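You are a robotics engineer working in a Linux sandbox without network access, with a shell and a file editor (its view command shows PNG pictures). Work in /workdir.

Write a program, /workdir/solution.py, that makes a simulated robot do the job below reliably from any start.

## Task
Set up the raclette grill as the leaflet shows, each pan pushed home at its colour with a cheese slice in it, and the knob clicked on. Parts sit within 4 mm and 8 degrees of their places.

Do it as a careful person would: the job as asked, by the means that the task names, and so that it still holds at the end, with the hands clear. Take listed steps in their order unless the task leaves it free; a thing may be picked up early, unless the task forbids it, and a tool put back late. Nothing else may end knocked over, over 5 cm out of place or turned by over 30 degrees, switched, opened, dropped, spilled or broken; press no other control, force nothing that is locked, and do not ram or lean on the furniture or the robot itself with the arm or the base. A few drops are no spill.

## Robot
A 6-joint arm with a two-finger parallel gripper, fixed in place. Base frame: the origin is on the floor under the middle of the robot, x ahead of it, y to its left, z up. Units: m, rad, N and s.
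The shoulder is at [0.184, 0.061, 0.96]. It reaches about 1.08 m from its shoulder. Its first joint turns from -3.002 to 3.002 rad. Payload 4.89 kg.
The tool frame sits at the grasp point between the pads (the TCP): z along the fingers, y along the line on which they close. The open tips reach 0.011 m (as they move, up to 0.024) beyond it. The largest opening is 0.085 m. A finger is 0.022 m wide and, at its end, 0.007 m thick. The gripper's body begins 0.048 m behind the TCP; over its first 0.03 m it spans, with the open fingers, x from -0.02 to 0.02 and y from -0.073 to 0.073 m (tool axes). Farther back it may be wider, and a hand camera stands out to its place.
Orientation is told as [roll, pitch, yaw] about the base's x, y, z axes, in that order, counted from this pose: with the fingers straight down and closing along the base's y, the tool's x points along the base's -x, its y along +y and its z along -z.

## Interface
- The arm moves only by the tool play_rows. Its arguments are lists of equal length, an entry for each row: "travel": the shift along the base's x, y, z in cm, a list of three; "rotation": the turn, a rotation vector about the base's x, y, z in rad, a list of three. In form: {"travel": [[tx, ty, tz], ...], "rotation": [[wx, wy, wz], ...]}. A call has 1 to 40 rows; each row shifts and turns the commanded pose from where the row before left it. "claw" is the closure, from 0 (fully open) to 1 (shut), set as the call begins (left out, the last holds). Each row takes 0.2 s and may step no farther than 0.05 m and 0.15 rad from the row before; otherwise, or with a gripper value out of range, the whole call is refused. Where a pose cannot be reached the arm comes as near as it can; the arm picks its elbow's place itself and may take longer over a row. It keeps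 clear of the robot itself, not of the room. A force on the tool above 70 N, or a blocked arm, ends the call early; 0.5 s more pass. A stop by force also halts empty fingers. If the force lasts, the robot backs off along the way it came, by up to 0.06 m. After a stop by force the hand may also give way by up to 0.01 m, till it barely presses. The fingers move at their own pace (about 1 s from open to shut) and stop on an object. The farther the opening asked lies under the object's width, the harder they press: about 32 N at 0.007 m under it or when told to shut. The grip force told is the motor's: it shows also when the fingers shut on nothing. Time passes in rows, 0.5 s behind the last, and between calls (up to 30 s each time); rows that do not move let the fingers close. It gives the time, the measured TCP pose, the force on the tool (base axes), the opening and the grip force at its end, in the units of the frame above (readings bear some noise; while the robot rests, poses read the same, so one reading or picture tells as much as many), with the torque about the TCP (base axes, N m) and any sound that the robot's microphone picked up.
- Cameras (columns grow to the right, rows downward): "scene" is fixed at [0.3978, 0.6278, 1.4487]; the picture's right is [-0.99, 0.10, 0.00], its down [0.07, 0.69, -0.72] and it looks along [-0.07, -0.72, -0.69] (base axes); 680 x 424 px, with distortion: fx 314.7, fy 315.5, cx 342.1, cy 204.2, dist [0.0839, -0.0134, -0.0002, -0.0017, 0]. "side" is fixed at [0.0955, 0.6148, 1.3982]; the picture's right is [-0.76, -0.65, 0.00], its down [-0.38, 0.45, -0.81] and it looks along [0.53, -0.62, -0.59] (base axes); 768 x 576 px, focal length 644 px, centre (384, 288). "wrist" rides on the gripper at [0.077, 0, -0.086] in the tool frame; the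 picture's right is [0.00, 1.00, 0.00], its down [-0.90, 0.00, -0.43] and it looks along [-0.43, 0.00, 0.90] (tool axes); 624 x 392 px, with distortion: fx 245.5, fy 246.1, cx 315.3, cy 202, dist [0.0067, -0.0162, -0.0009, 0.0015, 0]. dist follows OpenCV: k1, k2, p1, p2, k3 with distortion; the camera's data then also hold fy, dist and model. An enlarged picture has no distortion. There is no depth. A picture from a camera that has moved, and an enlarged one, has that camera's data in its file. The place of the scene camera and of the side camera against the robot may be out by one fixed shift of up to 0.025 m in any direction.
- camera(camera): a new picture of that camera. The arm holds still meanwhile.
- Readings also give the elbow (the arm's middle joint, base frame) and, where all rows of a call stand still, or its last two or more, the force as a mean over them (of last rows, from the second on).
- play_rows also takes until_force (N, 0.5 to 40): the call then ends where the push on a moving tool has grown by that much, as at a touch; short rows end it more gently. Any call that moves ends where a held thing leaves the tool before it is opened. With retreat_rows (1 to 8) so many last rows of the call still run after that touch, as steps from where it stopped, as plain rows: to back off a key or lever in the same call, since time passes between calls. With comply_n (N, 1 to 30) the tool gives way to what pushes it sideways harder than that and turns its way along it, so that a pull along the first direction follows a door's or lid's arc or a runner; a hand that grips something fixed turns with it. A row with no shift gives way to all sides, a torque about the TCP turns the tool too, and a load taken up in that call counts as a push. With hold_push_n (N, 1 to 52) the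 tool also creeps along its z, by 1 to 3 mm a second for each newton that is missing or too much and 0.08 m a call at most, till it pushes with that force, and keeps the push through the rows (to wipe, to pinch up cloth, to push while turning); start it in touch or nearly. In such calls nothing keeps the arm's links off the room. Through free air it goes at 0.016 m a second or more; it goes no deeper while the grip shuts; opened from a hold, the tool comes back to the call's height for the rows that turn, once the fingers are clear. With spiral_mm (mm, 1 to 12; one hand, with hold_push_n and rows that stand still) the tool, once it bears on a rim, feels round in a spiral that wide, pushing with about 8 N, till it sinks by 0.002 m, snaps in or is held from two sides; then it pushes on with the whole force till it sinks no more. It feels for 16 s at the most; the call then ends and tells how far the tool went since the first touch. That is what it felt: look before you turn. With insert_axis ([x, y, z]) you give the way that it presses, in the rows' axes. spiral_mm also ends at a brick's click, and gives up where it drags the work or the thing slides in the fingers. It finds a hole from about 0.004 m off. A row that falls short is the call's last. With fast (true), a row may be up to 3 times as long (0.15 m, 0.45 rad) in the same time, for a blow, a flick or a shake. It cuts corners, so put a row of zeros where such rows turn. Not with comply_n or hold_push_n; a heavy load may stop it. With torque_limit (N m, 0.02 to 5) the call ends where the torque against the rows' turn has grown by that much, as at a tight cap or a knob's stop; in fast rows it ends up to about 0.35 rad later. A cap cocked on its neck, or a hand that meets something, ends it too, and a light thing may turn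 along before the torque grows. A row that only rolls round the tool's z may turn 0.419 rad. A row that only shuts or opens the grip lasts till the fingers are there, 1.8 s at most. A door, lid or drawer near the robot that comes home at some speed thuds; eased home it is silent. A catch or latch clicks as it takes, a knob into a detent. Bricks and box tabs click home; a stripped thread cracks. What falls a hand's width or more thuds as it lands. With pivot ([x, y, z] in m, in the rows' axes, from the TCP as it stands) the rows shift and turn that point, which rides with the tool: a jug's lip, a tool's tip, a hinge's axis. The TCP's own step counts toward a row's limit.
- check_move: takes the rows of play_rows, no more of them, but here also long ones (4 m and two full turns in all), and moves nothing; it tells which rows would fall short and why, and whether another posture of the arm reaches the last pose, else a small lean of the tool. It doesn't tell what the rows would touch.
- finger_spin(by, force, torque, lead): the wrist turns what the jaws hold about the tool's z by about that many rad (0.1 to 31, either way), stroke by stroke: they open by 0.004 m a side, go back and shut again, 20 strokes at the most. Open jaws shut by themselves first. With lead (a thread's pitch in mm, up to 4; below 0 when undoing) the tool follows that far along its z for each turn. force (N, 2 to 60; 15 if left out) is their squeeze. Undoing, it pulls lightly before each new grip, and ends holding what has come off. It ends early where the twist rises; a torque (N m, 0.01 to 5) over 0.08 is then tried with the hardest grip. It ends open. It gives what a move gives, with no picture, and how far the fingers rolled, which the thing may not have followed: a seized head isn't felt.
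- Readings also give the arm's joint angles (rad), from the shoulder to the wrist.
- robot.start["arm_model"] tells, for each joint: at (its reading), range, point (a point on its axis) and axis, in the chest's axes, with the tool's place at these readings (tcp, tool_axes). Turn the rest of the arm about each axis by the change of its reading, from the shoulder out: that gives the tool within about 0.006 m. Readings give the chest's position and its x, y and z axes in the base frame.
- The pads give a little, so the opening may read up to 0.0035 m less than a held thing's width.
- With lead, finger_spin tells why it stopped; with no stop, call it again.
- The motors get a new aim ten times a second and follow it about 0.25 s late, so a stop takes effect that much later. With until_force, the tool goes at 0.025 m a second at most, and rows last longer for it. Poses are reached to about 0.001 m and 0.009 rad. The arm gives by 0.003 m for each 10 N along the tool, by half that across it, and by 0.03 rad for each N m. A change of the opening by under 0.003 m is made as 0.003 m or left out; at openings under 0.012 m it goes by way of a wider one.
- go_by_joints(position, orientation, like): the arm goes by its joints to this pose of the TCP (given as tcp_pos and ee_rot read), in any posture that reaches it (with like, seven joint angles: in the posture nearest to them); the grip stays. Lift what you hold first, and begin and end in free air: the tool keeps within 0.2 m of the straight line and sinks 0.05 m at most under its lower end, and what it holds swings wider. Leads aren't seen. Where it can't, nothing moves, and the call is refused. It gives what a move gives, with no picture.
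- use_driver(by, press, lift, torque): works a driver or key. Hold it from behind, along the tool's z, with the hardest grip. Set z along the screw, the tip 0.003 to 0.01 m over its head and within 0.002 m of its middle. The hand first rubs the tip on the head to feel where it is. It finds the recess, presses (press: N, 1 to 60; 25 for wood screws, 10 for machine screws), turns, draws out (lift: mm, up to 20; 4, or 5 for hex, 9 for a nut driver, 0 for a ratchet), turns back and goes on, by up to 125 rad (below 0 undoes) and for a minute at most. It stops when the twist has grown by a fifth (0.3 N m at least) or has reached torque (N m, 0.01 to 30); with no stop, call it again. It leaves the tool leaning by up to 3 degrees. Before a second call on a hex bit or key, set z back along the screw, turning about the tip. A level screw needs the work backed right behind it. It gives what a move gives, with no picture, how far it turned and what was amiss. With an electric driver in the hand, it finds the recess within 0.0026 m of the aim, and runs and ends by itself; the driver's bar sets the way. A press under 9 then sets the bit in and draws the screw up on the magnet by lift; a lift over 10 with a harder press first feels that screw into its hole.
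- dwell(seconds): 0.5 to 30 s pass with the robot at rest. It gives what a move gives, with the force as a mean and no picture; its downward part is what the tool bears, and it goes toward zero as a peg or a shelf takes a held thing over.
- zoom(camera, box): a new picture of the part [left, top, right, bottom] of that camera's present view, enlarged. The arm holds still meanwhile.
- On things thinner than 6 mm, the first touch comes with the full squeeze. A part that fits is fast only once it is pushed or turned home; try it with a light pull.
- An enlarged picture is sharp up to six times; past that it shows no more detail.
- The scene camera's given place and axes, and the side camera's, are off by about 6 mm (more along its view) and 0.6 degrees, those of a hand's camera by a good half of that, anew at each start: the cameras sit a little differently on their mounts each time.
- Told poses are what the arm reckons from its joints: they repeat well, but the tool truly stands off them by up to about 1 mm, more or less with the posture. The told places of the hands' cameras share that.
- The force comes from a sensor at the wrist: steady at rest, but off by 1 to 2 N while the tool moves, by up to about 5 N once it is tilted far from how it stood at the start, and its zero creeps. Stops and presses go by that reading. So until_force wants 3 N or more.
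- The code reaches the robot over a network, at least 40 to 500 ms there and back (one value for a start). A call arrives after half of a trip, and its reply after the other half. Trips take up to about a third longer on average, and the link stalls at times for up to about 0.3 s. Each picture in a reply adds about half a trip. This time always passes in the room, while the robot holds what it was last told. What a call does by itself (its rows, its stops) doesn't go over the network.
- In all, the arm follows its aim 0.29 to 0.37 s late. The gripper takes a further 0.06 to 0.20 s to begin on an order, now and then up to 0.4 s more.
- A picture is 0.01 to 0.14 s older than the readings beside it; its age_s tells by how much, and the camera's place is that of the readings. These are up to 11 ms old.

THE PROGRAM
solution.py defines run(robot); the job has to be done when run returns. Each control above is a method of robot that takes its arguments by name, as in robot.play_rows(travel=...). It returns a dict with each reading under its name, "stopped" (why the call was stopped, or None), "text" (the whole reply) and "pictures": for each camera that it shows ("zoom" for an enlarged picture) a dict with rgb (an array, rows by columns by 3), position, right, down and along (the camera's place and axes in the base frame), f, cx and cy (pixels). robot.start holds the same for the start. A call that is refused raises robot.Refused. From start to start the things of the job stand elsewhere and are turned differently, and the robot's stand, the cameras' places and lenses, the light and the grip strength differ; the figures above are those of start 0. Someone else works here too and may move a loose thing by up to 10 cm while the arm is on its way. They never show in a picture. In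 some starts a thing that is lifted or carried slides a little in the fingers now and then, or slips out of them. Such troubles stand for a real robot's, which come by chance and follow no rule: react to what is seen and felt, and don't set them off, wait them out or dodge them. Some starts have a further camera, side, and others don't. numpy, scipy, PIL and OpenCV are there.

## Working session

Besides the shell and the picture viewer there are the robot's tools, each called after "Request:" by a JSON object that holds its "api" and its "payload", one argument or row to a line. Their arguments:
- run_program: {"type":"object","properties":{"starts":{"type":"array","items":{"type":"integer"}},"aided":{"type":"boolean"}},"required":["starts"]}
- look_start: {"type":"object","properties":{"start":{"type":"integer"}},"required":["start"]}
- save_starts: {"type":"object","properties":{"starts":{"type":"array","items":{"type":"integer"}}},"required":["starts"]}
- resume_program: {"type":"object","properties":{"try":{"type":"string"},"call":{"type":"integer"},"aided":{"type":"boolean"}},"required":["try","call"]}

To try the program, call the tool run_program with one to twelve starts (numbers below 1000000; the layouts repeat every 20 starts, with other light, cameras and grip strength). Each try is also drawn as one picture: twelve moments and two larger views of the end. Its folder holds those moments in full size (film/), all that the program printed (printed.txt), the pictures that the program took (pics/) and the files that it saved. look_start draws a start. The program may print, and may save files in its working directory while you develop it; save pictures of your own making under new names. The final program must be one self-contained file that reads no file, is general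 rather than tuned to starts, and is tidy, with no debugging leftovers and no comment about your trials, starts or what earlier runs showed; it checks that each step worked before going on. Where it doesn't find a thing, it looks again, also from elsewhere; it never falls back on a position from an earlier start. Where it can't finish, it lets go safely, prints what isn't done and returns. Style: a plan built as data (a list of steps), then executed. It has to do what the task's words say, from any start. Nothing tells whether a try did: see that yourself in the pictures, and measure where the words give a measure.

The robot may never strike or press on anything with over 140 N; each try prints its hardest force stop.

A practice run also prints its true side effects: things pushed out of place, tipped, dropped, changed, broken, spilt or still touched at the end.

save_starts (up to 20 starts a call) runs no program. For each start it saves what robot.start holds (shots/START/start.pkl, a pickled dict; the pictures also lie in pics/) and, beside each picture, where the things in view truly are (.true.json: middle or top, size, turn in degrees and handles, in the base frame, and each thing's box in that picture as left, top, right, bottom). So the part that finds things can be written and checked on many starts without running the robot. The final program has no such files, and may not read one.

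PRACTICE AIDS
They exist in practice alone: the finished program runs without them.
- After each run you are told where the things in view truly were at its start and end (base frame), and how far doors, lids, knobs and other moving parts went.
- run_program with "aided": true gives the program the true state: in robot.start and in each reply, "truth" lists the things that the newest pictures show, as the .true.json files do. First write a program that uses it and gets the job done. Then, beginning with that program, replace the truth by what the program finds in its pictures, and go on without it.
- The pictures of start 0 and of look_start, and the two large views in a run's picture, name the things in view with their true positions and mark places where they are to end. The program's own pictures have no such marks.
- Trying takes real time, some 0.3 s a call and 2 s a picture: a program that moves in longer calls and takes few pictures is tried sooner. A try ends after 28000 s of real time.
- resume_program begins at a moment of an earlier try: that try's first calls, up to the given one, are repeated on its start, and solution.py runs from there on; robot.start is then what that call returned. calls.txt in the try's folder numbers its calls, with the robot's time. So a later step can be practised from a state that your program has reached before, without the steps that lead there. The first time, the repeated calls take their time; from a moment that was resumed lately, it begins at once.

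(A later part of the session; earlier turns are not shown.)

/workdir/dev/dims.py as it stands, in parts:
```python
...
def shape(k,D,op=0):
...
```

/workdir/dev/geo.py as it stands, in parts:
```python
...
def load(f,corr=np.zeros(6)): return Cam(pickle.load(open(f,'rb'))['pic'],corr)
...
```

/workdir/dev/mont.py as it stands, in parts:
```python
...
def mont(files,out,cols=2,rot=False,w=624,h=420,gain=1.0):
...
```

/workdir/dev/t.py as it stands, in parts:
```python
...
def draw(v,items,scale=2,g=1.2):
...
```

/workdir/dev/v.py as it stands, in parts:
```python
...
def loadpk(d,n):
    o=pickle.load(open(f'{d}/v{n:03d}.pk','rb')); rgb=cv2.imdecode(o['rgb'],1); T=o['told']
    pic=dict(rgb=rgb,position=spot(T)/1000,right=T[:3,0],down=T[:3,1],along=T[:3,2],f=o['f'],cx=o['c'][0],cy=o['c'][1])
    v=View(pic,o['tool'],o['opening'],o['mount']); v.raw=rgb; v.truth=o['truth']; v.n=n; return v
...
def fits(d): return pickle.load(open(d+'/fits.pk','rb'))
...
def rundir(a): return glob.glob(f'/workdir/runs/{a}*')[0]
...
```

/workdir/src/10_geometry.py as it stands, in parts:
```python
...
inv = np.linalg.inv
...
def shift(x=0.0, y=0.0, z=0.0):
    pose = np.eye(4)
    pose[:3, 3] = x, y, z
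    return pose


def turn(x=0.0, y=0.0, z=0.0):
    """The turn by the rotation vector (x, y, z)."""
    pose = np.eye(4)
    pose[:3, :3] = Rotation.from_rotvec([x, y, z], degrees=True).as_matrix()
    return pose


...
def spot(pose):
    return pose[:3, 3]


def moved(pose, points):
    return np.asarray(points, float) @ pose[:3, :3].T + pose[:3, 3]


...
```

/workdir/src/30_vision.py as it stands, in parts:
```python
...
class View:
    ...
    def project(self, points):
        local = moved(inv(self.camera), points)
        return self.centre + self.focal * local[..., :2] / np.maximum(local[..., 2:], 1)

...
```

View /workdir/v/a.png

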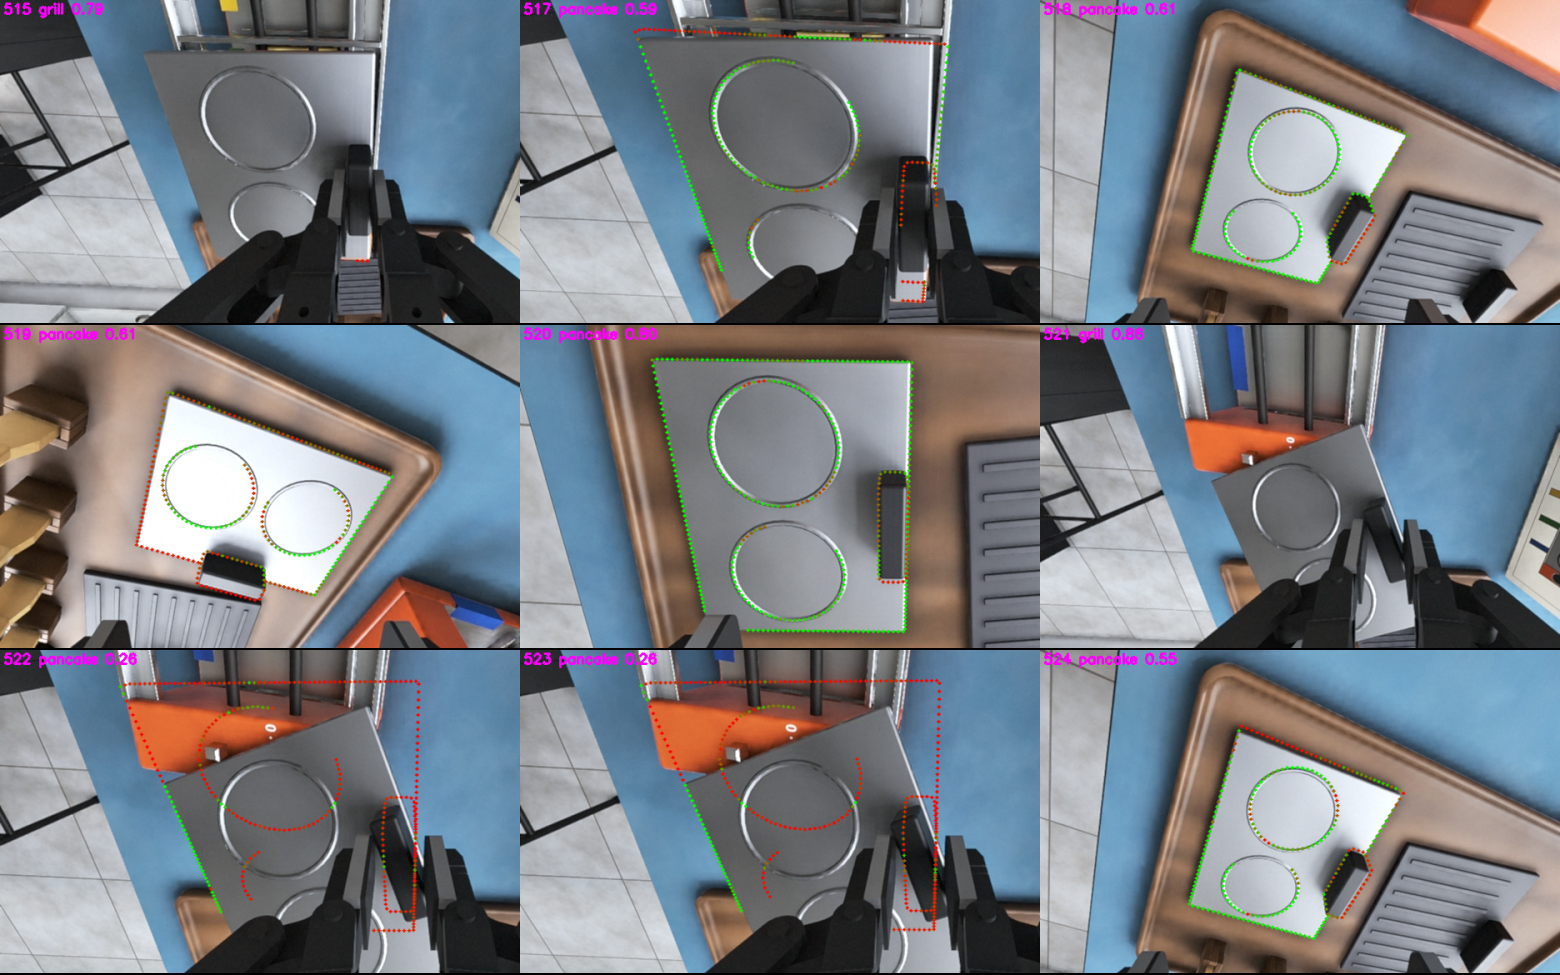

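```bash
cd /workdir; grep -v '^$' runs/017_start6/printed.txt | grep -v "candidates red\|FAIL study red" | awk '/set the pancake plate on try 1/{p=1} /set the pancake plate on try 2/{p=0} p' | grep -v "5/8N" | cut -c1-150 | head -14; echo; grep -v '^$' runs/017_start0/printed.txt | awk '/set the ribbed plate on try 1/{p=1} /click the knob/{p=0} p' | grep -v "5/8N\|choose" | cut -c1-150 | head -70
```

```text
[4074s] set the pancake plate on try 1
    choose 0 pick [ 657. -251.  782.  -90.   -0.    0.] put [723. -26. 850. -89.   0.   0.] 16
    fit fetch pancake v[504] sup 0.81 d [-0.  -0.5 -0.2] [0. 0. 0.] err [ 0.9 -1.1  0.3] yaw -0.0 tilt 0.0/0
    fit put grill v[505] sup 0.85 d [-0.   0.2 -0. ] [0. 0. 0.] err [ 0.9 -0.1  0.3] yaw 0.0 tilt 0.0/0
    fit in_hand pancake v[506] sup 0.67 d [ 0.4  0.2 -0.9] [-0.   0.3  0.4] err [0.5 0.2 0.9] yaw -0.3 tilt 0.5/0
    move 1/4N TOUCH short [-0.1  0.1  7.1] F [-2.6, 0.4, -2.6] op 11.8 g 34.9
    fit put grill v[507] sup 0.84 d [-0.   0.2 -0. ] [0. 0. 0.] err [0.9 0.1 0.2] yaw 0.0 tilt 0.0/0
    fit in_hand pancake v[508] sup 0.68 d [-0.1  0.2  0. ] [-0.2  0.3  0.2] err [1.4 0.  0.7] yaw -0.3 tilt 0.2/1
    move 1/4N TOUCH short [0.  0.1 7.1] F [-2.7, 0.2, -3.2] op 11.8 g 34.9
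    fit put grill v[509] sup 0.81 d [-0.   0.1 -0. ] [0. 0. 0.] err [0.9 0.1 0.2] yaw 0.1 tilt 0.0/0
    fit in_hand pancake v[510] sup 0.64 d [ 0.   0.2 -0.3] [-0.1  0.5  0.4] err [1.7 0.3 1.1] yaw -1.3 tilt 0.5/1
    move 1/4N TOUCH short [0.2 0.2 6.8] F [-2.0, 0.6, -3.2] op 11.8 g 35.1
    fit put grill v[511] sup 0.82 d [-0.  0. -0.] [0. 0. 0.] err [0.9 0.1 0.2] yaw 0.1 tilt 0.0/0
    fit in_hand pancake v[512] sup 0.65 d [-0.1  0.3 -0.8] [0.  0.9 0.5] err [ 2.3 -0.2  2.4] yaw -1.4 tilt 1.0/1

[888s] set the ribbed plate on try 1
    fit fetch ribbed v[93] sup 0.58 d [ 0.7 -1.   0.3] [-0.   0.   0.2] err [-0.  -1.1  0.6] yaw 0.3 tilt 0.0/0
    fit put grill v[94] sup 0.90 d [ 0.1 -0.8  0.1] [0.  0.  0.1] err [-0.7 -0.8  0.4] yaw 0.5 tilt 0.0/0
    fit in_hand ribbed v[95] sup 0.47 d [ 1.1  0.2 -0.8] [-0.2  1.8  0.9] err [ 0.3 -0.8  1.4] yaw -0.5 tilt 1.6/0
    move 1/4N TOUCH short [-0.1 -0.4  6.4] F [0.6, -0.9, -1.6] op 11.9 g 32.1
    fit put grill v[96] sup 0.92 d [ 0.1 -0.1  0.1] [0. 0. 0.] err [-0.6 -0.9  0.5] yaw 0.5 tilt 0.0/0
    fit in_hand ribbed v[97] sup 0.47 d [-0.4 -0.  -0.5] [ 0.1  0.  -0.4] err [ 0.1 -0.3  2.2] yaw -0.4 tilt 0.2/1
    move 1/4N TOUCH short [-0.4  0.5  5.2] F [0.9, -0.4, -1.3] op 11.9 g 31.7
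    fit put grill v[98] sup 0.92 d [0.2 0.2 0.1] [ 0.  0. -0.] err [-0.4 -0.7  0.5] yaw 0.5 tilt 0.0/0
    fit in_hand ribbed v[99] sup 0.50 d [-0.1  0.1 -0.1] [-0.   0.4 -0.2] err [ 0.5 -0.4  1.6] yaw -0.4 tilt 0.7/0
    move 1/4N TOUCH short [-0.2 -0.3  7. ] F [0.6, -0.6, -2.1] op 11.9 g 31.4
    fit put grill v[100] sup 0.92 d [ 0.1 -0.1  0.1] [0. 0. 0.] err [-0.3 -0.8  0.6] yaw 0.5 tilt 0.0/0
    fit in_hand ribbed v[101] sup 0.48->0.53#1 d [ 4.   0.3 -0.9] [-0.3  0.6  0.5] err [0.3 3.3 2.9] yaw -1.0 tilt 0.9/1
    move 1/4N TOUCH short [0.2 0.  7.3] F [0.8, -0.7, -1.9] op 11.9 g 31.5
    fit put grill v[102] sup 0.91 d [-0.   0.2  0.1] [0. 0. 0.] err [-0.3 -0.6  0.7] yaw 0.5 tilt 0.0/0
    fit in_hand ribbed v[103] sup 0.47 d [ 0.5  0.4 -0.6] [-0.1  0.7  0.6] err [0.6 4.2 3.2] yaw -1.1 tilt 0.8/1
    move 1/4N TOUCH short [-0.1 -0.3  7.9] F [-0.3, -0.7, -1.3] op 11.9 g 32.2
    fit put grill v[104] sup 0.90 d [0.1 0.  0.1] [ 0.  0. -0.] err [-0.2 -0.6  0.7] yaw 0.5 tilt 0.0/0
    FAIL in_hand ribbed v[105] sup 0.29(max 0.42) d [0. 0. 0.] [0. 0. 0.] err [1.3 4.4 3.6] yaw -1.5 tilt 0.5/1
To set the ribbed plate on: the ribbed plate is not in the fingers as it should be.
    FAIL in_hand ribbed v[106] sup 0.45(max 0.45) d [0. 0. 0.] [0. 0. 0.] err [1.3 3.4 3.5] yaw -1.5 tilt 0.5/1
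    move 2/4N TOUCH short [-0.6 -0.6  3.7] F [0.3, 0.0, -2.2] op 11.9 g 31.9
    UNDONE [362.   43.  -64.3] [-0.   0.6 -1.3]
[1000s] set the ribbed plate on try 2
    fit study ribbed v[107, 108] sup 0.53 d [-0.4 -4.6 -2.2] [0.  0.  1.7] err [-0.1  0.   2.2] yaw -0.1 tilt 0.6/0
    fit fetch ribbed v[109] sup 0.62 d [ 0.1 -0.8 -0.2] [ 0.  -0.  -0.1] err [ 0.1 -0.8  2. ] yaw -0.2 tilt 0.6/0
    fit put grill v[110] sup 0.92 d [ 0.  -0.1  0.1] [0. 0. 0.] err [-0.2 -0.6  0.8] yaw 0.5 tilt 0.0/0
    fit in_hand ribbed v[111] sup 0.44->0.45#2 d [1.  0.1 0.8] [-0.3  1.4  1.1] err [ 0.8 -0.5  1.2] yaw -0.9 tilt 1.6/0
    move 1/4N TOUCH short [0.4 0.1 5.1] F [0.5, -0.5, -1.3] op 11.9 g 32.3
    fit put grill v[112] sup 0.92 d [0.1 0.1 0. ] [ 0.  0. -0.] err [-0.1 -0.6  0.8] yaw 0.5 tilt 0.0/0
    fit in_hand ribbed v[113] sup 0.41->0.50#1 d [ 2.8  0.3 -1.4] [-0.1  0.7  0.1] err [0.4 2.4 2.3] yaw -0.8 tilt 0.9/1
    move 1/4N TOUCH short [ 0.4 -0.3  7.3] F [0.8, -0.7, -1.7] op 11.9 g 31.7
    fit put grill v[114] sup 0.90 d [-0.  0.  0.] [ 0. -0.  0.] err [-0.1 -0.5  0.8] yaw 0.5 tilt 0.0/0
    fit in_hand ribbed v[115] sup 0.45->0.45#2 d [-3.3  0.2 -0.1] [-0.1  0.5 -0. ] err [ 1.1 -0.9  2.7] yaw -1.2 tilt 0.5/2
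    move 1/4N TOUCH short [ 0.4 -0.   7.3] F [0.6, -0.6, -1.2] op 11.9 g 31.6
    fit put grill v[116] sup 0.92 d [-0.1 -0.   0. ] [ 0. -0.  0.] err [-0.2 -0.6  0.8] yaw 0.5 tilt 0.0/0
    fit in_hand ribbed v[117] sup 0.45->0.50#1 d [ 3.8  0.3 -0.9] [-0.2  0.3  0.3] err [1.  3.  3.5] yaw -1.0 tilt 0.4/2
    move 1/4N TOUCH short [ 0.6 -0.6  8.2] F [0.4, -0.5, -1.6] op 11.9 g 31.8
    fit put grill v[118] sup 0.91 d [-0.   0.1  0.1] [ 0.  0. -0.] err [-0.2 -0.5  0.9] yaw 0.5 tilt 0.0/0
    FAIL in_hand ribbed v[119] sup 0.35(max 0.41) d [0. 0. 0.] [0. 0. 0.] err [0.6 3.1 4.2] yaw -1.5 tilt 0.2/2
To set the ribbed plate on: the ribbed plate is not in the fingers as it should be.
    FAIL in_hand ribbed v[120] sup 0.35(max 0.42) d [0. 0. 0.] [0. 0. 0.] err [0.6 3.1 4.2] yaw -1.5 tilt 0.2/2
    move 2/4N TOUCH short [-0.3  1.1  3.1] F [0.5, -0.8, -1.4] op 11.9 g 31.8
    UNDONE [366.4  42.1 -63.5] [-0.2  0.7  0.5]
[1111s] set the ribbed plate on try 3
    fit study ribbed v[121, 122] sup 0.47->0.55#5 d [ 0.1 -4.5 -4.6] [-0.9 -0.1  1.7] err [-0.2 -0.3  0.7] yaw -0.3 tilt 0.2/0
    fit fetch ribbed v[123] sup 0.60 d [-0.3 -0.2  0.1] [0.  0.  0.1] err [-0.4 -0.5  0.8] yaw -0.2 tilt 0.2/0
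    fit put grill v[124] sup 0.91 d [ 0.  -0.2  0. ] [ 0. -0.  0.] err [-0.1 -0.6  0.9] yaw 0.5 tilt 0.0/0
    fit in_hand ribbed v[125] sup 0.47 d [ 0.9  0.2 -0.7] [-0.2  1.7  1. ] err [ 0.5 -0.7  2. ] yaw -0.7 tilt 1.6/0
    move 1/4N TOUCH short [ 0.2 -0.2  6.4] F [1.0, -0.4, -1.5] op 11.9 g 31.6
    fit put grill v[126] sup 0.92 d [ 0. -0. -0.] [-0. -0. -0.] err [-0.1 -0.7  0.9] yaw 0.5 tilt 0.0/0
    fit in_hand ribbed v[127] sup 0.44->0.50#1 d [ 3.4  0.4 -1.4] [-0.2  0.7  0.4] err [0.4 3.3 3.1] yaw -0.9 tilt 0.9/1
    move 1/4N TOUCH short [0.4 0.4 7.3] F [0.4, -0.8, -1.9] op 11.9 g 31.9
    fit put grill v[128] sup 0.90 d [ 0. -0.  0.] [ 0. -0.  0.] err [-0.1 -0.7  0.9] yaw 0.5 tilt 0.0/0
    FAIL in_hand ribbed v[129] sup 0.31(max 0.42) d [0. 0. 0.] [ 0. -0. -0.] err [0.4 3.4 2.9] yaw -1.8 tilt 0.5/1
To set the ribbed plate on: the ribbed plate is not in the fingers as it should be.
    FAIL in_hand ribbed v[130] sup 0.33(max 0.41) d [0. 0. 0.] [ 0. -0. -0.] err [0.4 3.4 2.9] yaw -1.8 tilt 0.5/1
    move 2/4N TOUCH short [0.  0.3 4.3] F [0.3, -0.9, -2.4] op 11.9 g 31.4
    UNDONE [370.7  41.5 -63.4] [-0.5  0.   2.4]
[1196s] set the ribbed plate on try 4
    fit study ribbed v[131, 132] sup 0.54 d [ 0.1 -4.2 -2.7] [0.  0.  1.9] err [-0.4 -0.4  2.7] yaw 0.8 tilt 0.5/0
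    fit fetch ribbed v[133] sup 0.62 d [ 0.4 -0.1 -0.4] [ 0.  -0.  -0.1] err [-0.  -0.5  2.2] yaw 0.7 tilt 0.5/0
    fit put grill v[134] sup 0.93 d [ 0.   0.1 -0. ] [-0. -0.  0.] err [-0.1 -0.6  0.9] yaw 0.5 tilt 0.0/0
    fit in_hand ribbed v[135] sup 0.47 d [-0.1  0.1  1.3] [-0.3  0.9  0.3] err [ 0.5 -0.3  1.2] yaw 0.1 tilt 0.9/0
    move 1/4N TOUCH short [0.4 0.4 3.9] F [0.0, -0.7, -2.1] op 11.9 g 32.1
    fit put grill v[136] sup 0.91 d [ 0.1 -0.  -0. ] [-0. -0. -0.] err [ 0.1 -0.7  0.9] yaw 0.5 tilt 0.0/0
    fit in_hand ribbed v[137] sup 0.46->0.50#1 d [ 3.3  0.4 -1.5] [-0.2  0.3  0.8] err [0.9 2.8 2. ] yaw -1.4 tilt 0.5/1
    move 1/4N TOUCH short [0.1 0.3 6.7] F [0.8, 0.4, -1.6] op 11.9 g 31.4
    fit put grill v[138] sup 0.91 d [-0.1  0.1  0. ] [ 0. -0. -0.] err [-0.1 -0.6  0.9] yaw 0.5 tilt 0.0/0
    fit in_hand ribbed v[139] sup 0.39->0.49#2 d [-3.4  0.1 -0.7] [ 0.1 -0.  -0.5] err [ 0.9 -0.5  2.5] yaw -0.9 tilt 0.3/2
```

```bash
cd /workdir/dev; cat > /tmp/a.py <<'E'
from v import *
d=rundir('017_start6'); ims=[]
for n in (34,36,37,417):
    v=loadpk(d,n); ims.append(draw(v,[],2))
mont(ims,'/workdir/v/a.png',2,w=940,h=590)
E
PYTHONPATH=$PYTHONPATH:/workdir/dev python /tmp/a.py
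```

```text
(no output)
```

View /workdir/v/a.png

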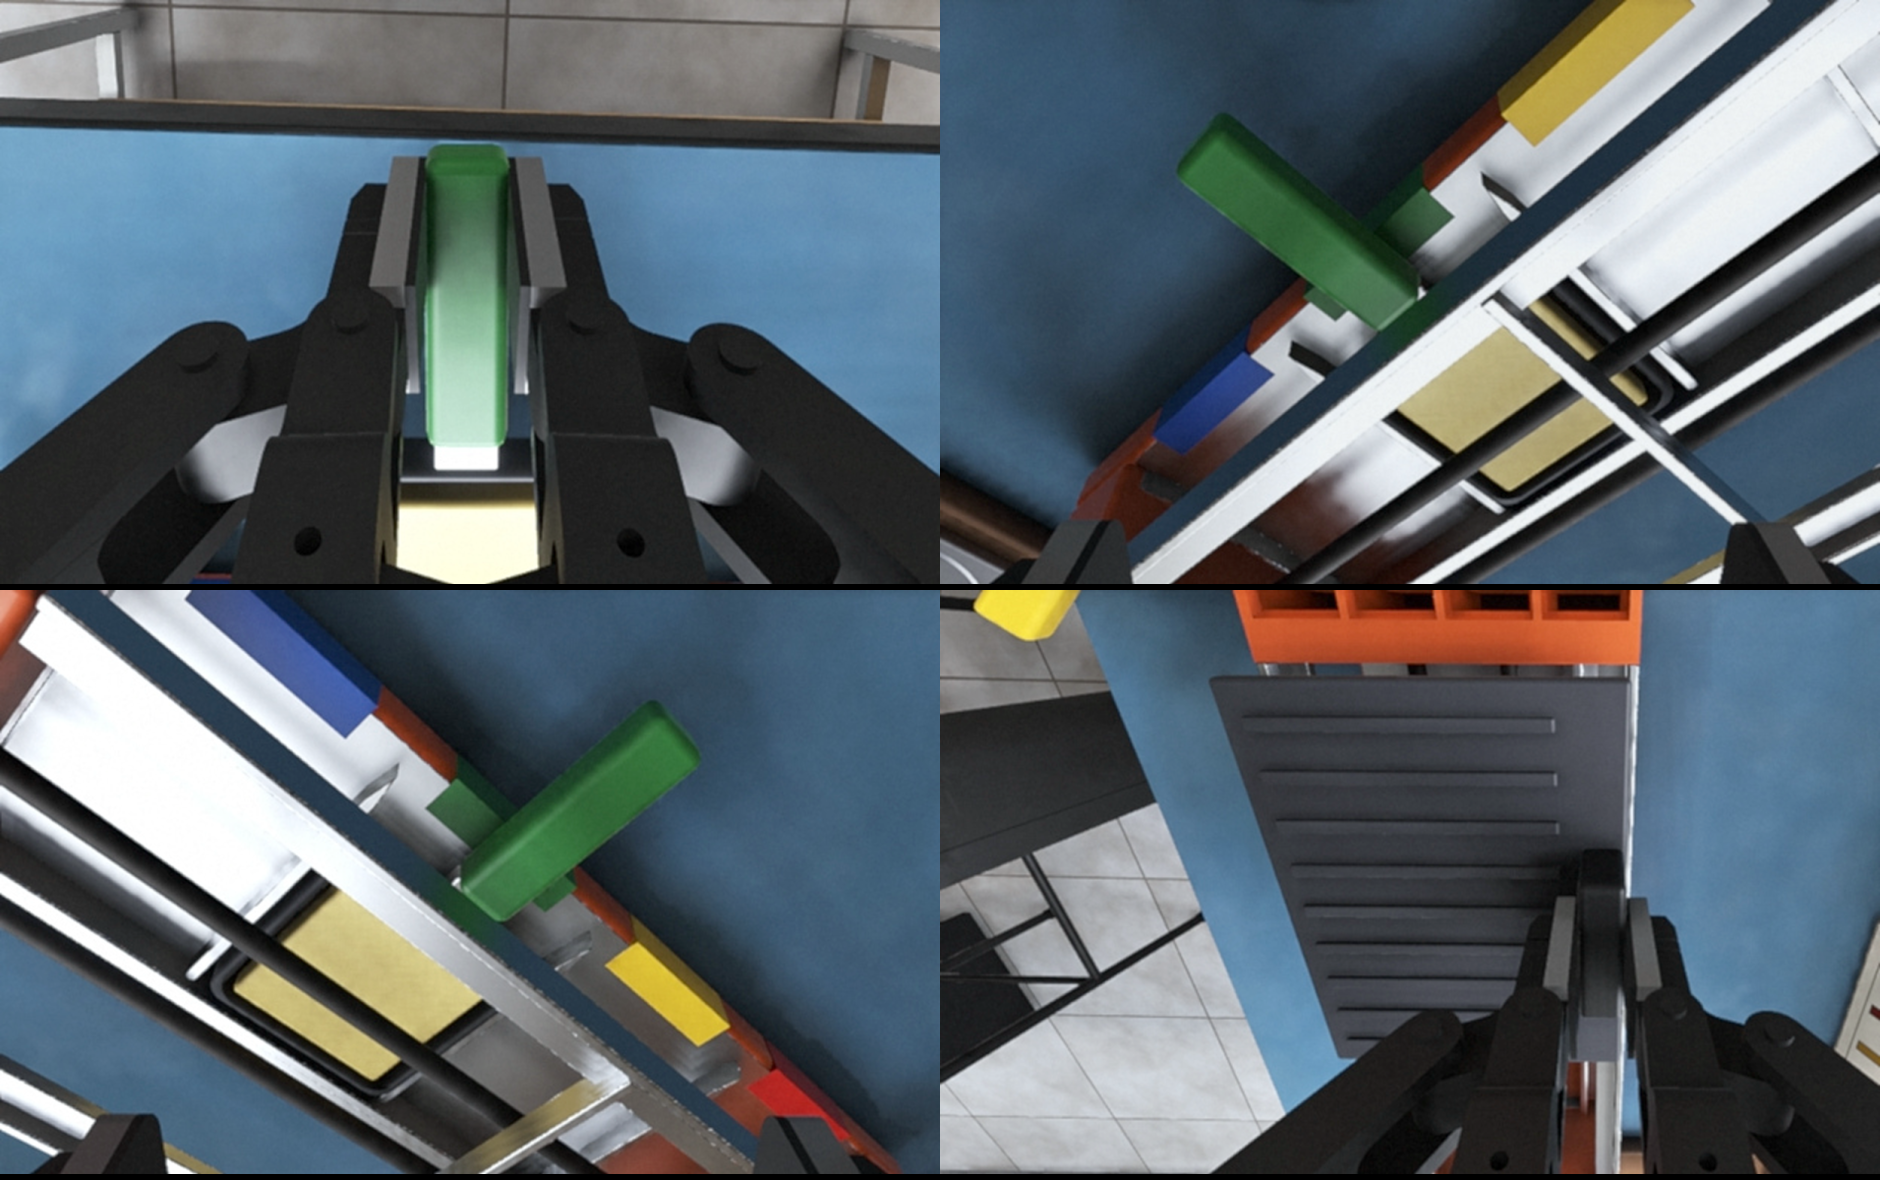

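```bash
cd /workdir/dev; grep -v '^$' ../runs/017_start6/printed.txt | awk '/stand scraper 1 in its slot try 1/{p=1} p' | cut -c1-150 | head -22; cat > /tmp/a.py <<'E'
from v import *
d=rundir('017_start6'); F=fits(d); ims=[]
S=[f for f in F if f['name']=='scraper' and f['who'] in('fetch','study','in_hand')]
for f in S[:3]+S[-1:]:
  for n in f['v']:
    v=loadpk(d,n); ims.append(draw(v,[],2))
mont(ims[:6],'/workdir/v/a.png',3,w=624,h=392)
E
PYTHONPATH=$PYTHONPATH:/workdir/dev python /tmp/a.py; python - <<'E'
import json,glob
for n in range(20):
    T={}
    for f in glob.glob(f'/workdir/shots/{n}/pics/*.true.json'):
        for t in json.load(open(f))['things']: T[(t['name'],tuple(t['centre']))]=t
    print(n,{k:sorted({t['yaw'] for t in T.values() if k in t['name']}) for k in('scraper','slice','ribbed','pancake',' pan')})
E
```

```text
[4996s] stand scraper 1 in its slot try 1
    choose 0 pick [ 593. -373.  862.  -90.    0.    0.] put [722. 302. 896.  -5.   0.  -0.] 16
    fit fetch scraper v[614] sup 0.57 d [0.4 0.1 0. ] [ 0.  -0.  -0.2] err [-0.2 -0.4  0.1] yaw -0.2 tilt 0.0/1
    move 5/8N free short [-0.3  0.2 -0.5] F [-2.0, 0.3, -1.0] op 6.7 g 34.9
    fit put grill v[615] sup 0.90 d [0.4 0.  0.1] [ 0.  -0.  -0.1] err [ 1.2  0.  -0.6] yaw -0.3 tilt 0.0/0
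    fit in_hand scraper v[616] sup 0.47 d [-0.4  0.1 -0. ] [-0.  -0.3  0. ] err [ 0.5 -0.5  0.1] yaw -0.4 tilt 0.3/0
    move 1/4N free short [-0.5 -0.1  1.1] F [-2.0, -0.1, 1.8] op 6.7 g 34.2
    fit study grill v[617, 618] sup 0.79 d [-0.1  0.1  0.1] [ 0. -0.  0.] err [ 1.2  0.1 -0.4] yaw -0.3 tilt 0.1/0
    fit study scraper v[617, 618] sup 0.45 d [0.2 1.4 0.1] [-1.1 -0.  -0.6] err [ 0.9  0.1 -0.2] yaw -0.8 tilt 1.1/1
    DONE [0.2 0.3 0.1] [-1.1 -0.1 -0.6]
[5058s] stand scraper 2 in its slot try 1
    choose 0 pick [ 649. -373.  862.  -90.    0.    0.] put [696. 304. 896.  -5.   0.  -0.] 16
    fit fetch scraper v[619] sup 0.79 d [ 2.6 -0.2 -0. ] [ 0.  -0.  -0.1] err [ 0.6 -0.5  0.1] yaw -0.1 tilt 0.0/0
    move 5/8N free short [-0.2 -0.1  0.6] F [-2.3, -0.2, -0.2] op 6.7 g 34.8
    fit put grill v[620] sup 0.86 d [0.1 0.2 0.1] [ 0. -0. -0.] err [ 1.2  0.3 -0.4] yaw -0.3 tilt 0.1/0
    fit in_hand scraper v[621] sup 0.49 d [0.3 0.1 0. ] [-0.1  0.2  0. ] err [-0.1  0.6 -0.3] yaw 0.3 tilt 0.4/0
    move 1/4N free short [ 0.1 -0.3  1. ] F [-2.4, -0.3, 3.4] op 6.7 g 34.4
    fit study grill v[622, 623] sup 0.79 d [-0.3 -0.1  0. ] [ 0. -0.  0.] err [ 0.9  0.2 -0.3] yaw -0.3 tilt 0.1/0
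    fit study scraper v[622, 623] sup 0.54 d [ 0.7 -1.7 -0.1] [ 1.1 -0.1 -0.5] err [ 0.2 -0.5 -0.3] yaw -0.8 tilt 1.2/1
    DONE [ 0.8 -0.5 -0.1] [ 1.1  0.  -0.5]
[5121s] stand scraper 3 in its slot try 1
    choose 0 pick [ 705. -374.  862.  -90.    0.    0.] put [669. 307. 896.  -5.   0.  -0.] 16
0 {'scraper': [-90.0], 'slice': [-90.0], 'ribbed': [-90.0], 'pancake': [-90.0], ' pan': [0.0]}
1 {'scraper': [-90.0], 'slice': [-90.0], 'ribbed': [-90.0], 'pancake': [-90.0], ' pan': [0.0]}
2 {'scraper': [-90.0], 'slice': [-90.0], 'ribbed': [-90.0], 'pancake': [-90.0], ' pan': [0.0]}
3 {'scraper': [-90.0], 'slice': [-90.0], 'ribbed': [-90.0], 'pancake': [-176.0], ' pan': [0.0]}
4 {'scraper': [-89.0], 'slice': [-90.0], 'ribbed': [11.0], 'pancake': [-89.0], ' pan': [0.0]}
5 {'scraper': [-89.0], 'slice': [-90.0], 'ribbed': [-89.0], 'pancake': [-89.0], ' pan': [0.0]}
6 {'scraper': [-90.0], 'slice': [-90.0], 'ribbed': [-90.0], 'pancake': [-90.0], ' pan': [0.0]}
7 {'scraper': [-88.0], 'slice': [-90.0], 'ribbed': [-88.0], 'pancake': [-88.0], ' pan': [0.0]}
8 {'scraper': [-90.0], 'slice': [-90.0], 'ribbed': [-90.0], 'pancake': [-90.0], ' pan': [0.0]}
9 {'scraper': [-90.0], 'slice': [-90.0], 'ribbed': [-90.0], 'pancake': [-90.0], ' pan': [0.0]}
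10 {'scraper': [-90.0], 'slice': [-90.0], 'ribbed': [-90.0], 'pancake': [-90.0], ' pan': [0.0]}
11 {'scraper': [-90.0], 'slice': [-93.0], 'ribbed': [-90.0], 'pancake': [-90.0], ' pan': [-3.0]}
12 {'scraper': [-90.0], 'slice': [-90.0], 'ribbed': [-90.0], 'pancake': [89.0], ' pan': [0.0]}
13 {'scraper': [-90.0], 'slice': [-90.0], 'ribbed': [-90.0], 'pancake': [-90.0], ' pan': [0.0]}
14 {'scraper': [-90.0, -89.0], 'slice': [-90.0], 'ribbed': [-90.0], 'pancake': [-89.0], ' pan': [0.0]}
15 {'scraper': [-90.0], 'slice': [-90.0], 'ribbed': [-90.0], 'pancake': [-90.0], ' pan': [0.0]}
16 {'scraper': [-90.0], 'slice': [-90.0], 'ribbed': [-90.0], 'pancake': [-90.0], ' pan': [0.0]}
17 {'scraper': [-90.0], 'slice': [-90.0], 'ribbed': [-90.0], 'pancake': [-90.0], ' pan': [0.0]}
18 {'scraper': [-90.0], 'slice': [-90.0], 'ribbed': [-90.0], 'pancake': [-90.0], ' pan': [0.0]}
19 {'scraper': [-90.0], 'slice': [-90.0], 'ribbed': [-90.0], 'pancake': [-90.0], ' pan': [0.0]}
```

View /workdir/v/a.png

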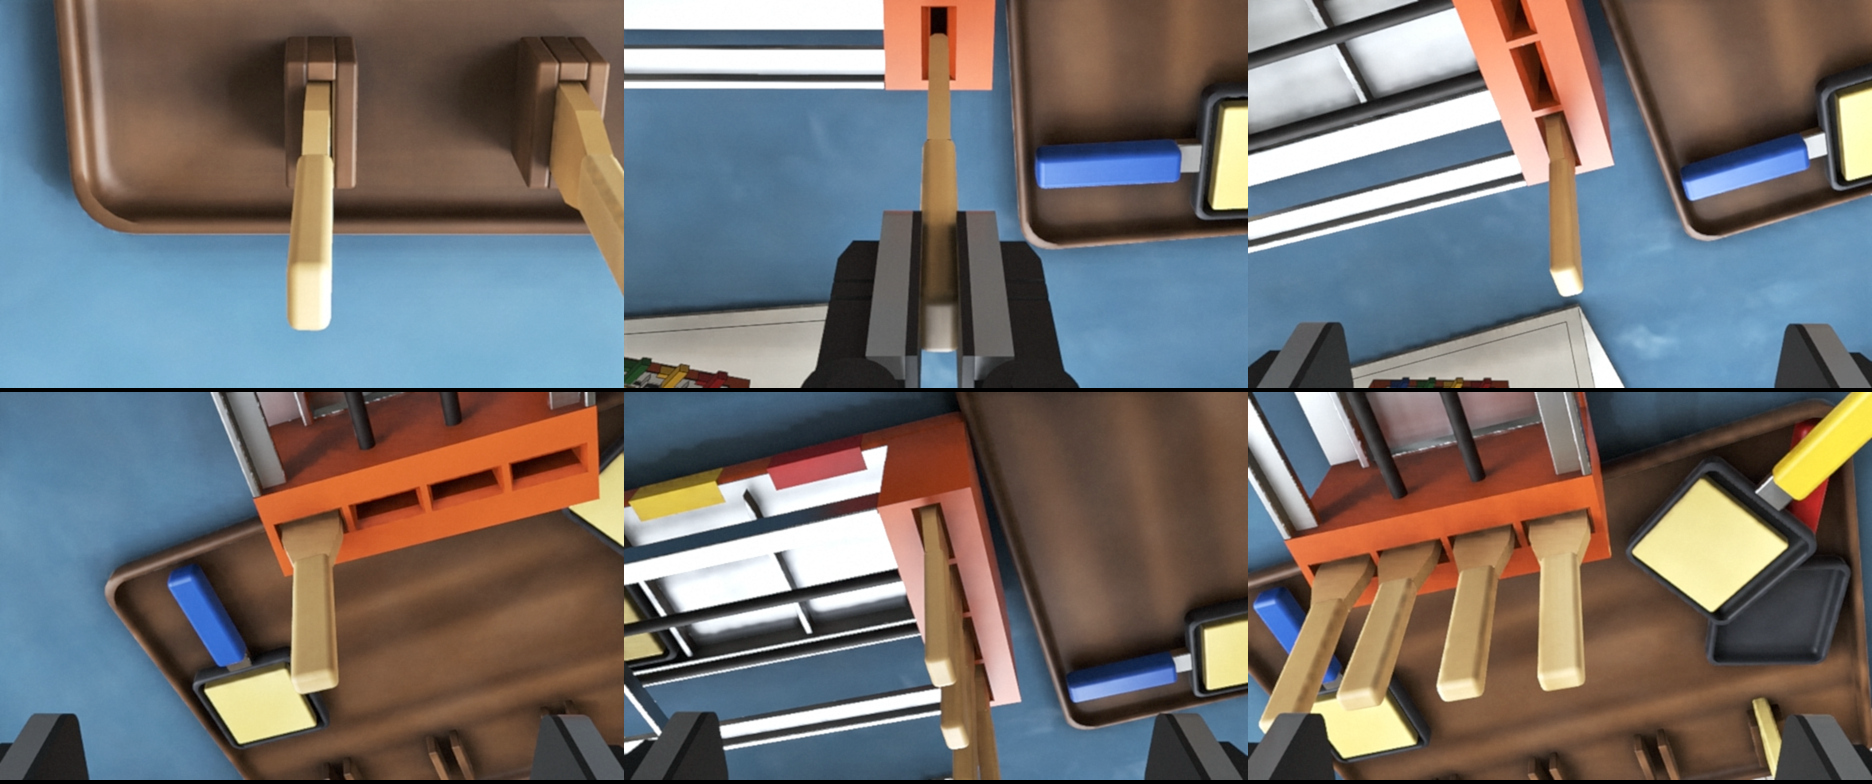

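```bash
cd /workdir/dev; cat palette.py | head -50; ls ../runs/007_start3/*.pkl | xargs -n1 basename | tr '\n' ' '; cat dims.py | head -60
```

```text
import pickle,numpy as np
from scipy.cluster.vq import kmeans2
from scipy.spatial import cKDTree
data=pickle.load(open('/workdir/dev/colours.dat','rb'))
X={}
for D in data.values():
    for c,x in D.items(): X.setdefault('grey' if c in('dark','black','iron','steel') else c,[]).append(x)
X={c:np.vstack(x) for c,x in X.items()}
rng=np.random.default_rng(0); Wt=np.array([1,1,0.2])
X={c:x[rng.choice(len(x),4000)] for c,x in X.items()}
A=np.vstack(list(X.values()))*Wt; L=np.repeat(np.arange(len(X)),4000); tree=cKDTree(A)
K=dict(orange=9,red=5,yellow=5,green=5,blue=5,grey=5,cheese=6,wood=6,tray=6,table=4)
for i,c in enumerate(X):
    x=X[c]*Wt; _,nn=tree.query(x,40); x=x[(L[nn]==i).mean(1)>0.4]
    best=None
    for s in range(8):
        m,l=kmeans2(x,K[c],minit='++',seed=s); e=np.linalg.norm(x-m[l],axis=1).mean()
        if best is None or e<best[0]: best=e,m,l
    e,m,l=best; m=m/Wt; m=m[np.argsort(m[:,2])]
    g=m[:,2]-(m[:,0]-m[:,1])/3; rgb=np.clip(np.exp(np.c_[g+m[:,0],g,g-m[:,1]])-12,0,255).round().astype(int)
    print(f'    "{c}": "'+' '.join('%02x%02x%02x'%tuple(r) for r in rgb)+'",')
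blue.pkl fing.pkl g0.pkl g1.pkl g2.pkl knob.pkl pancake.pkl ribbed.pkl scraper.pkl slice.pkl survey.pkl tl.pkl tl_full.pkl tr.pkl tr_full.pkl yellow.pkl from t import *
import scipy.sparse as sp
D=dict(kx0=138,kx1=172,ky=55.5,kt=79.5,ke=2,sx0=138,sx1=172,sy=55.5,st=79.5,sw=10,sl=24.5,sx=155,sp=27,shx=155,shy=-14.5,shs=6,sht=88,by=55.5,bz=4,
 hy0=-67,hy1=-7,hw=16,hz0=6,hz1=18,he=2,wy0=4,wy1=67,ww=63,wh=12,wc=6,we=1,
 px=134,py=104,pt=5,gw=44,gt=12,gy=45,gz=28,ge=1.5,rw=3,ry0=-44,ry1=30,rt=7,rp=14,cd=56,cx=32,cy=-6,
 nr=13.3,nh=20,ne=1.5,lw=50,lt=8,le=1,aw=12,at=7,az=55,ah=112,ae=1.5,bw=20,bt=4,bh=50,fw=11,ft=6.5,fc=4,fz=0,fy=0)
try: D.update(pickle.load(open('dev/dims.dat','rb')))
except Exception: pass
def shape(k,D,op=0):
    g=type('o',(),D)
    if k=='grill': return [block('orange',(g.kx0,g.kx1),(-g.ky,g.ky),(g.bz,g.kt),edge=g.ke),block('orange',(-g.sx1,-g.sx0),(-g.sy,g.sy),(g.bz,g.st)),block('orange',(-171,171),(-g.by,g.by),(g.bz,18))]+GRILL[3:10]+[block('line',about(g.shx,g.shs),about(g.shy,g.shs),(g.kt,g.sht))]+[block('line',about(-g.sx,g.sw),about(i*g.sp,g.sl),(g.st,g.st+.1)) for i in (-1.5,-.5,.5,1.5)]
    if k in PAN_COLOURS: return [block(k,about(0,g.hw),(g.hy0,g.hy1),(g.hz0,g.hz1),edge=g.he),block('grey',about(0,g.ww),(g.wy0,g.wy1),(0,g.wh),corner=g.wc,edge=g.we),block(None,(-6.5,6.5),(-7,4),(8,12))]
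    P=lambda:[block('grey',about(0,g.px),about(0,g.py),(0,g.pt)),block('black',about(0,g.gw),about(g.gy,g.gt),(g.pt,g.gz),edge=g.ge)]
    if k=='ribbed': return P()+[block('line',about(i*g.rp,g.rw),(g.ry0,g.ry1),(g.rt-1.2,g.rt)) for i in range(-4,5)]
    if k=='pancake': return P()+[block('line',about(i*g.cx,g.cd),about(g.cy,g.cd),(g.pt,g.pt+1),corner=g.cd/2) for i in (-1,1)]
    if k=='knob': return [block('grey',(-g.nr,g.nr),(-g.nr,g.nr),(0,g.nh),corner=g.nr,edge=g.ne)]
    if k=='slice': return [block('cheese',about(0,g.lw),about(0,g.lw),about(4,g.lt),edge=g.le)]
    if k=='scraper': return [block('wood',about(0,g.aw),about(0,g.at),(g.az,g.ah),edge=g.ae),block('wood',about(0,g.bw),about(0,g.bt),(0,g.bh)),block(None,(-14,14),(-9,9),(0,24)),block(None,(-10,10),(-3.6,3.6),(g.bh-1,g.az+3))]
    if k=='pads':
        tip=fingertip(op)+g.fz
        return [Solid('line',block('line',(-g.fw,g.fw),(tip-37.5,tip),about(s*(op/2+g.fy+g.ft/2),g.ft),corner=g.fc).points[:,[0,2,1]]) for s in (-1,1)]
own=dict(grill='kx0 kx1 ky kt ke sx0 sx1 sy st sw sl sx sp shx shy shs sht by bz',ribbed='px py pt gw gt gy gz ge rw ry0 ry1 rt rp',pancake='px py pt gw gt gy gz ge cd cx cy',knob='nr nh ne',slice='lw lt le',scraper='aw at ah ae bw bt',pads='fw ft fc fz fy',**{c:'hy0 hy1 hw hz0 hz1 he wy0 wy1 ww wh wc we' for c in PAN_COLOURS})
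D.update(kt=79,st=79,bh=46,az=58,gw=44,gt=12,gy=45,ge=2)
FIX='gw gt gy ge kt st px py lw lt ah nh gz hz1 sht hy0 wy1 kx1 sx1'.split()
runs=[]
for d in ['runs/004_start0']+sorted(glob.glob('runs/00[78]_*')):
    T=pickle.load(open('runs/009_start0/survey.pkl','rb'))['truth'] if '004' in d else pickle.load(open(d+'/truth.dat','rb'))
    fs=[f for f in sorted(glob.glob(d+'/*.pkl')) if 'dist' not in pickle.load(open(f,'rb'))['pic'] or not np.any(pickle.load(open(f,'rb'))['pic']['dist'])]
    V=[loadv(f) for f in fs if not f.split('/')[-1].startswith(('hs','hand'))]
    parts=[[true_pose(t)[0],true_pose(t)[2]] for t in T]
    runs.append(dict(d=d,V=V,parts=parts,p0=[p[1].copy() for p in parts],M=np.eye(4)))
try: st=pickle.load(open('dev/dims_state.dat','rb'))
except Exception: st=None
for i,r in enumerate(runs):
    if st: r['M'],r['parts']=st[r['d']]
    else: r['M'],r['parts'][0][1]=calibrate([v for v in r['V'] if v.name.split('/')[-1].startswith(('g','fing'))],r['parts'][0][1])
names=list(D); D0=dict(D)
if __name__=='__main__':
  for reach in map(float,sys.argv[1:]):
    n=len(names)+sum(6+6*len(r['parts']) for r in runs); N=np.zeros((n,n)); b=np.zeros(n); cache={}
    for j,k in enumerate(names): N[j,j]+=1e4 if k in FIX else 1
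    def get(k,op=0):
        if (k,op) not in cache: cache[k,op]=(shape(k,D,op),{q:shape(k,{**D,q:D[q]+0.2},op) for q in own[k].split()})
        return cache[k,op]
    o=len(names); stat={}
    for r in runs:
        r['o']=o; N[o:o+6,o:o+6]+=np.diag(1/np.array([3,3,3,.5,.5,.5])**2)
        for i,(k,P) in enumerate(r['parts']):
            q=o+6+6*i; w=1/np.array([.6,.6,.1]+([2,2,1] if k=='scraper' else [.3,.3,1] if k=='slice' else [.03,.03,1]))**2; N[q:q+6,q:q+6]+=np.diag(w)
            b[q:q+6]-=w*np.r_[spot(P)-spot(r['p0'][i]),turn_of(P@inv(r['p0'][i]))]
        for v in r['V']:
            v.mount=r['M']
            for i,(k,P) in enumerate(r['parts']+[['pads',v.tool]]):
                if k=='pads' and v.opening<80: continue
                L=moved(inv(v.camera),spot(P))
                if k not in('grill','pads') and (L[2]<20 or not v.frames(v.project(spot(P)),-40)): continue
                sh,var=get(k,round(v.opening) if k=='pads' else 0)
                if k=='pads': sh=shape(k,D,v.opening); var={q:shape(k,{**D,q:D[q]+0.2},v.opening) for q in own[k].split()}
                scr=[] if k=='pads' else [v.hand]+[(get(k2)[0],P2) for j,(k2,P2) in enumerate(r['parts']) if j!=i and norm(spot(P2)-spot(P))<150]
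                if k=='slice': scr.append(([block(None,(-11,11),(-21,21),(746,758.5))],shift(*moved(P,[0,0,4])[:2])))
```

```bash
cd /workdir/dev; cat > /tmp/a.py <<'E'
from v import *
# rectify scraper faces + holder tops + plate tops onto their planes to read dimensions
def rect(v,T,xr,yr,res=8):
    xs=np.arange(*xr,1/res); ys=np.arange(*yr,1/res)[::-1]; G=np.stack(np.meshgrid(xs,ys,[0.]),-1)[:,:,0]
    px=np.float32(v.project(moved(T,G.reshape(-1,3))).reshape(len(ys),len(xs),2))
    im=cv2.remap(np.ascontiguousarray((255*(v.raw[:,:,::-1]/255.)**.8).astype(np.uint8)),px,None,cv2.INTER_CUBIC)
    for x in range(int(np.ceil(xr[0]/5))*5,int(xr[1]),5):
        for y in range(int(np.ceil(yr[0]/5))*5,int(yr[1]),5): cv2.circle(im,(int((x-xr[0])*res),int((yr[1]-y)*res)),2 if x%10==0 and y%10==0 else 1,(255,0,255) if x and y else (0,255,0),-1)
    return im
if __name__=='__main__':
  d=rundir('017_start6'); F=fits(d); S=[f for f in F if f['name']=='scraper']
  ims=[]
  for f in [f for f in S if f['who']=='study'][::3]+[f for f in S if f['who']=='square'][:2]:
    v=loadpk(d,f['v'][1]); T=f['pose']; s=np.sign(moved(inv(T),spot(v.camera))[1])
    ims.append(rect(v,T@shift(y=s*2.4)@turn(x=90),(-18,18),(-2,118),7))
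  H=[]
  for f in [f for f in S if f['who']=='fetch'][:2]:
    v=loadpk(d,f['v'][0]); H.append(rect(v,f['pose']@shift(z=24),(-20,20),(-14,14),15))
  a=np.hstack(ims); b=np.vstack(H); b=cv2.resize(b,(b.shape[1],a.shape[0])); cv2.imwrite('/workdir/v/a.png',np.hstack([a,b]))
E
cp /tmp/a.py rect.py; python rect.py
```

```text
(no output)
```

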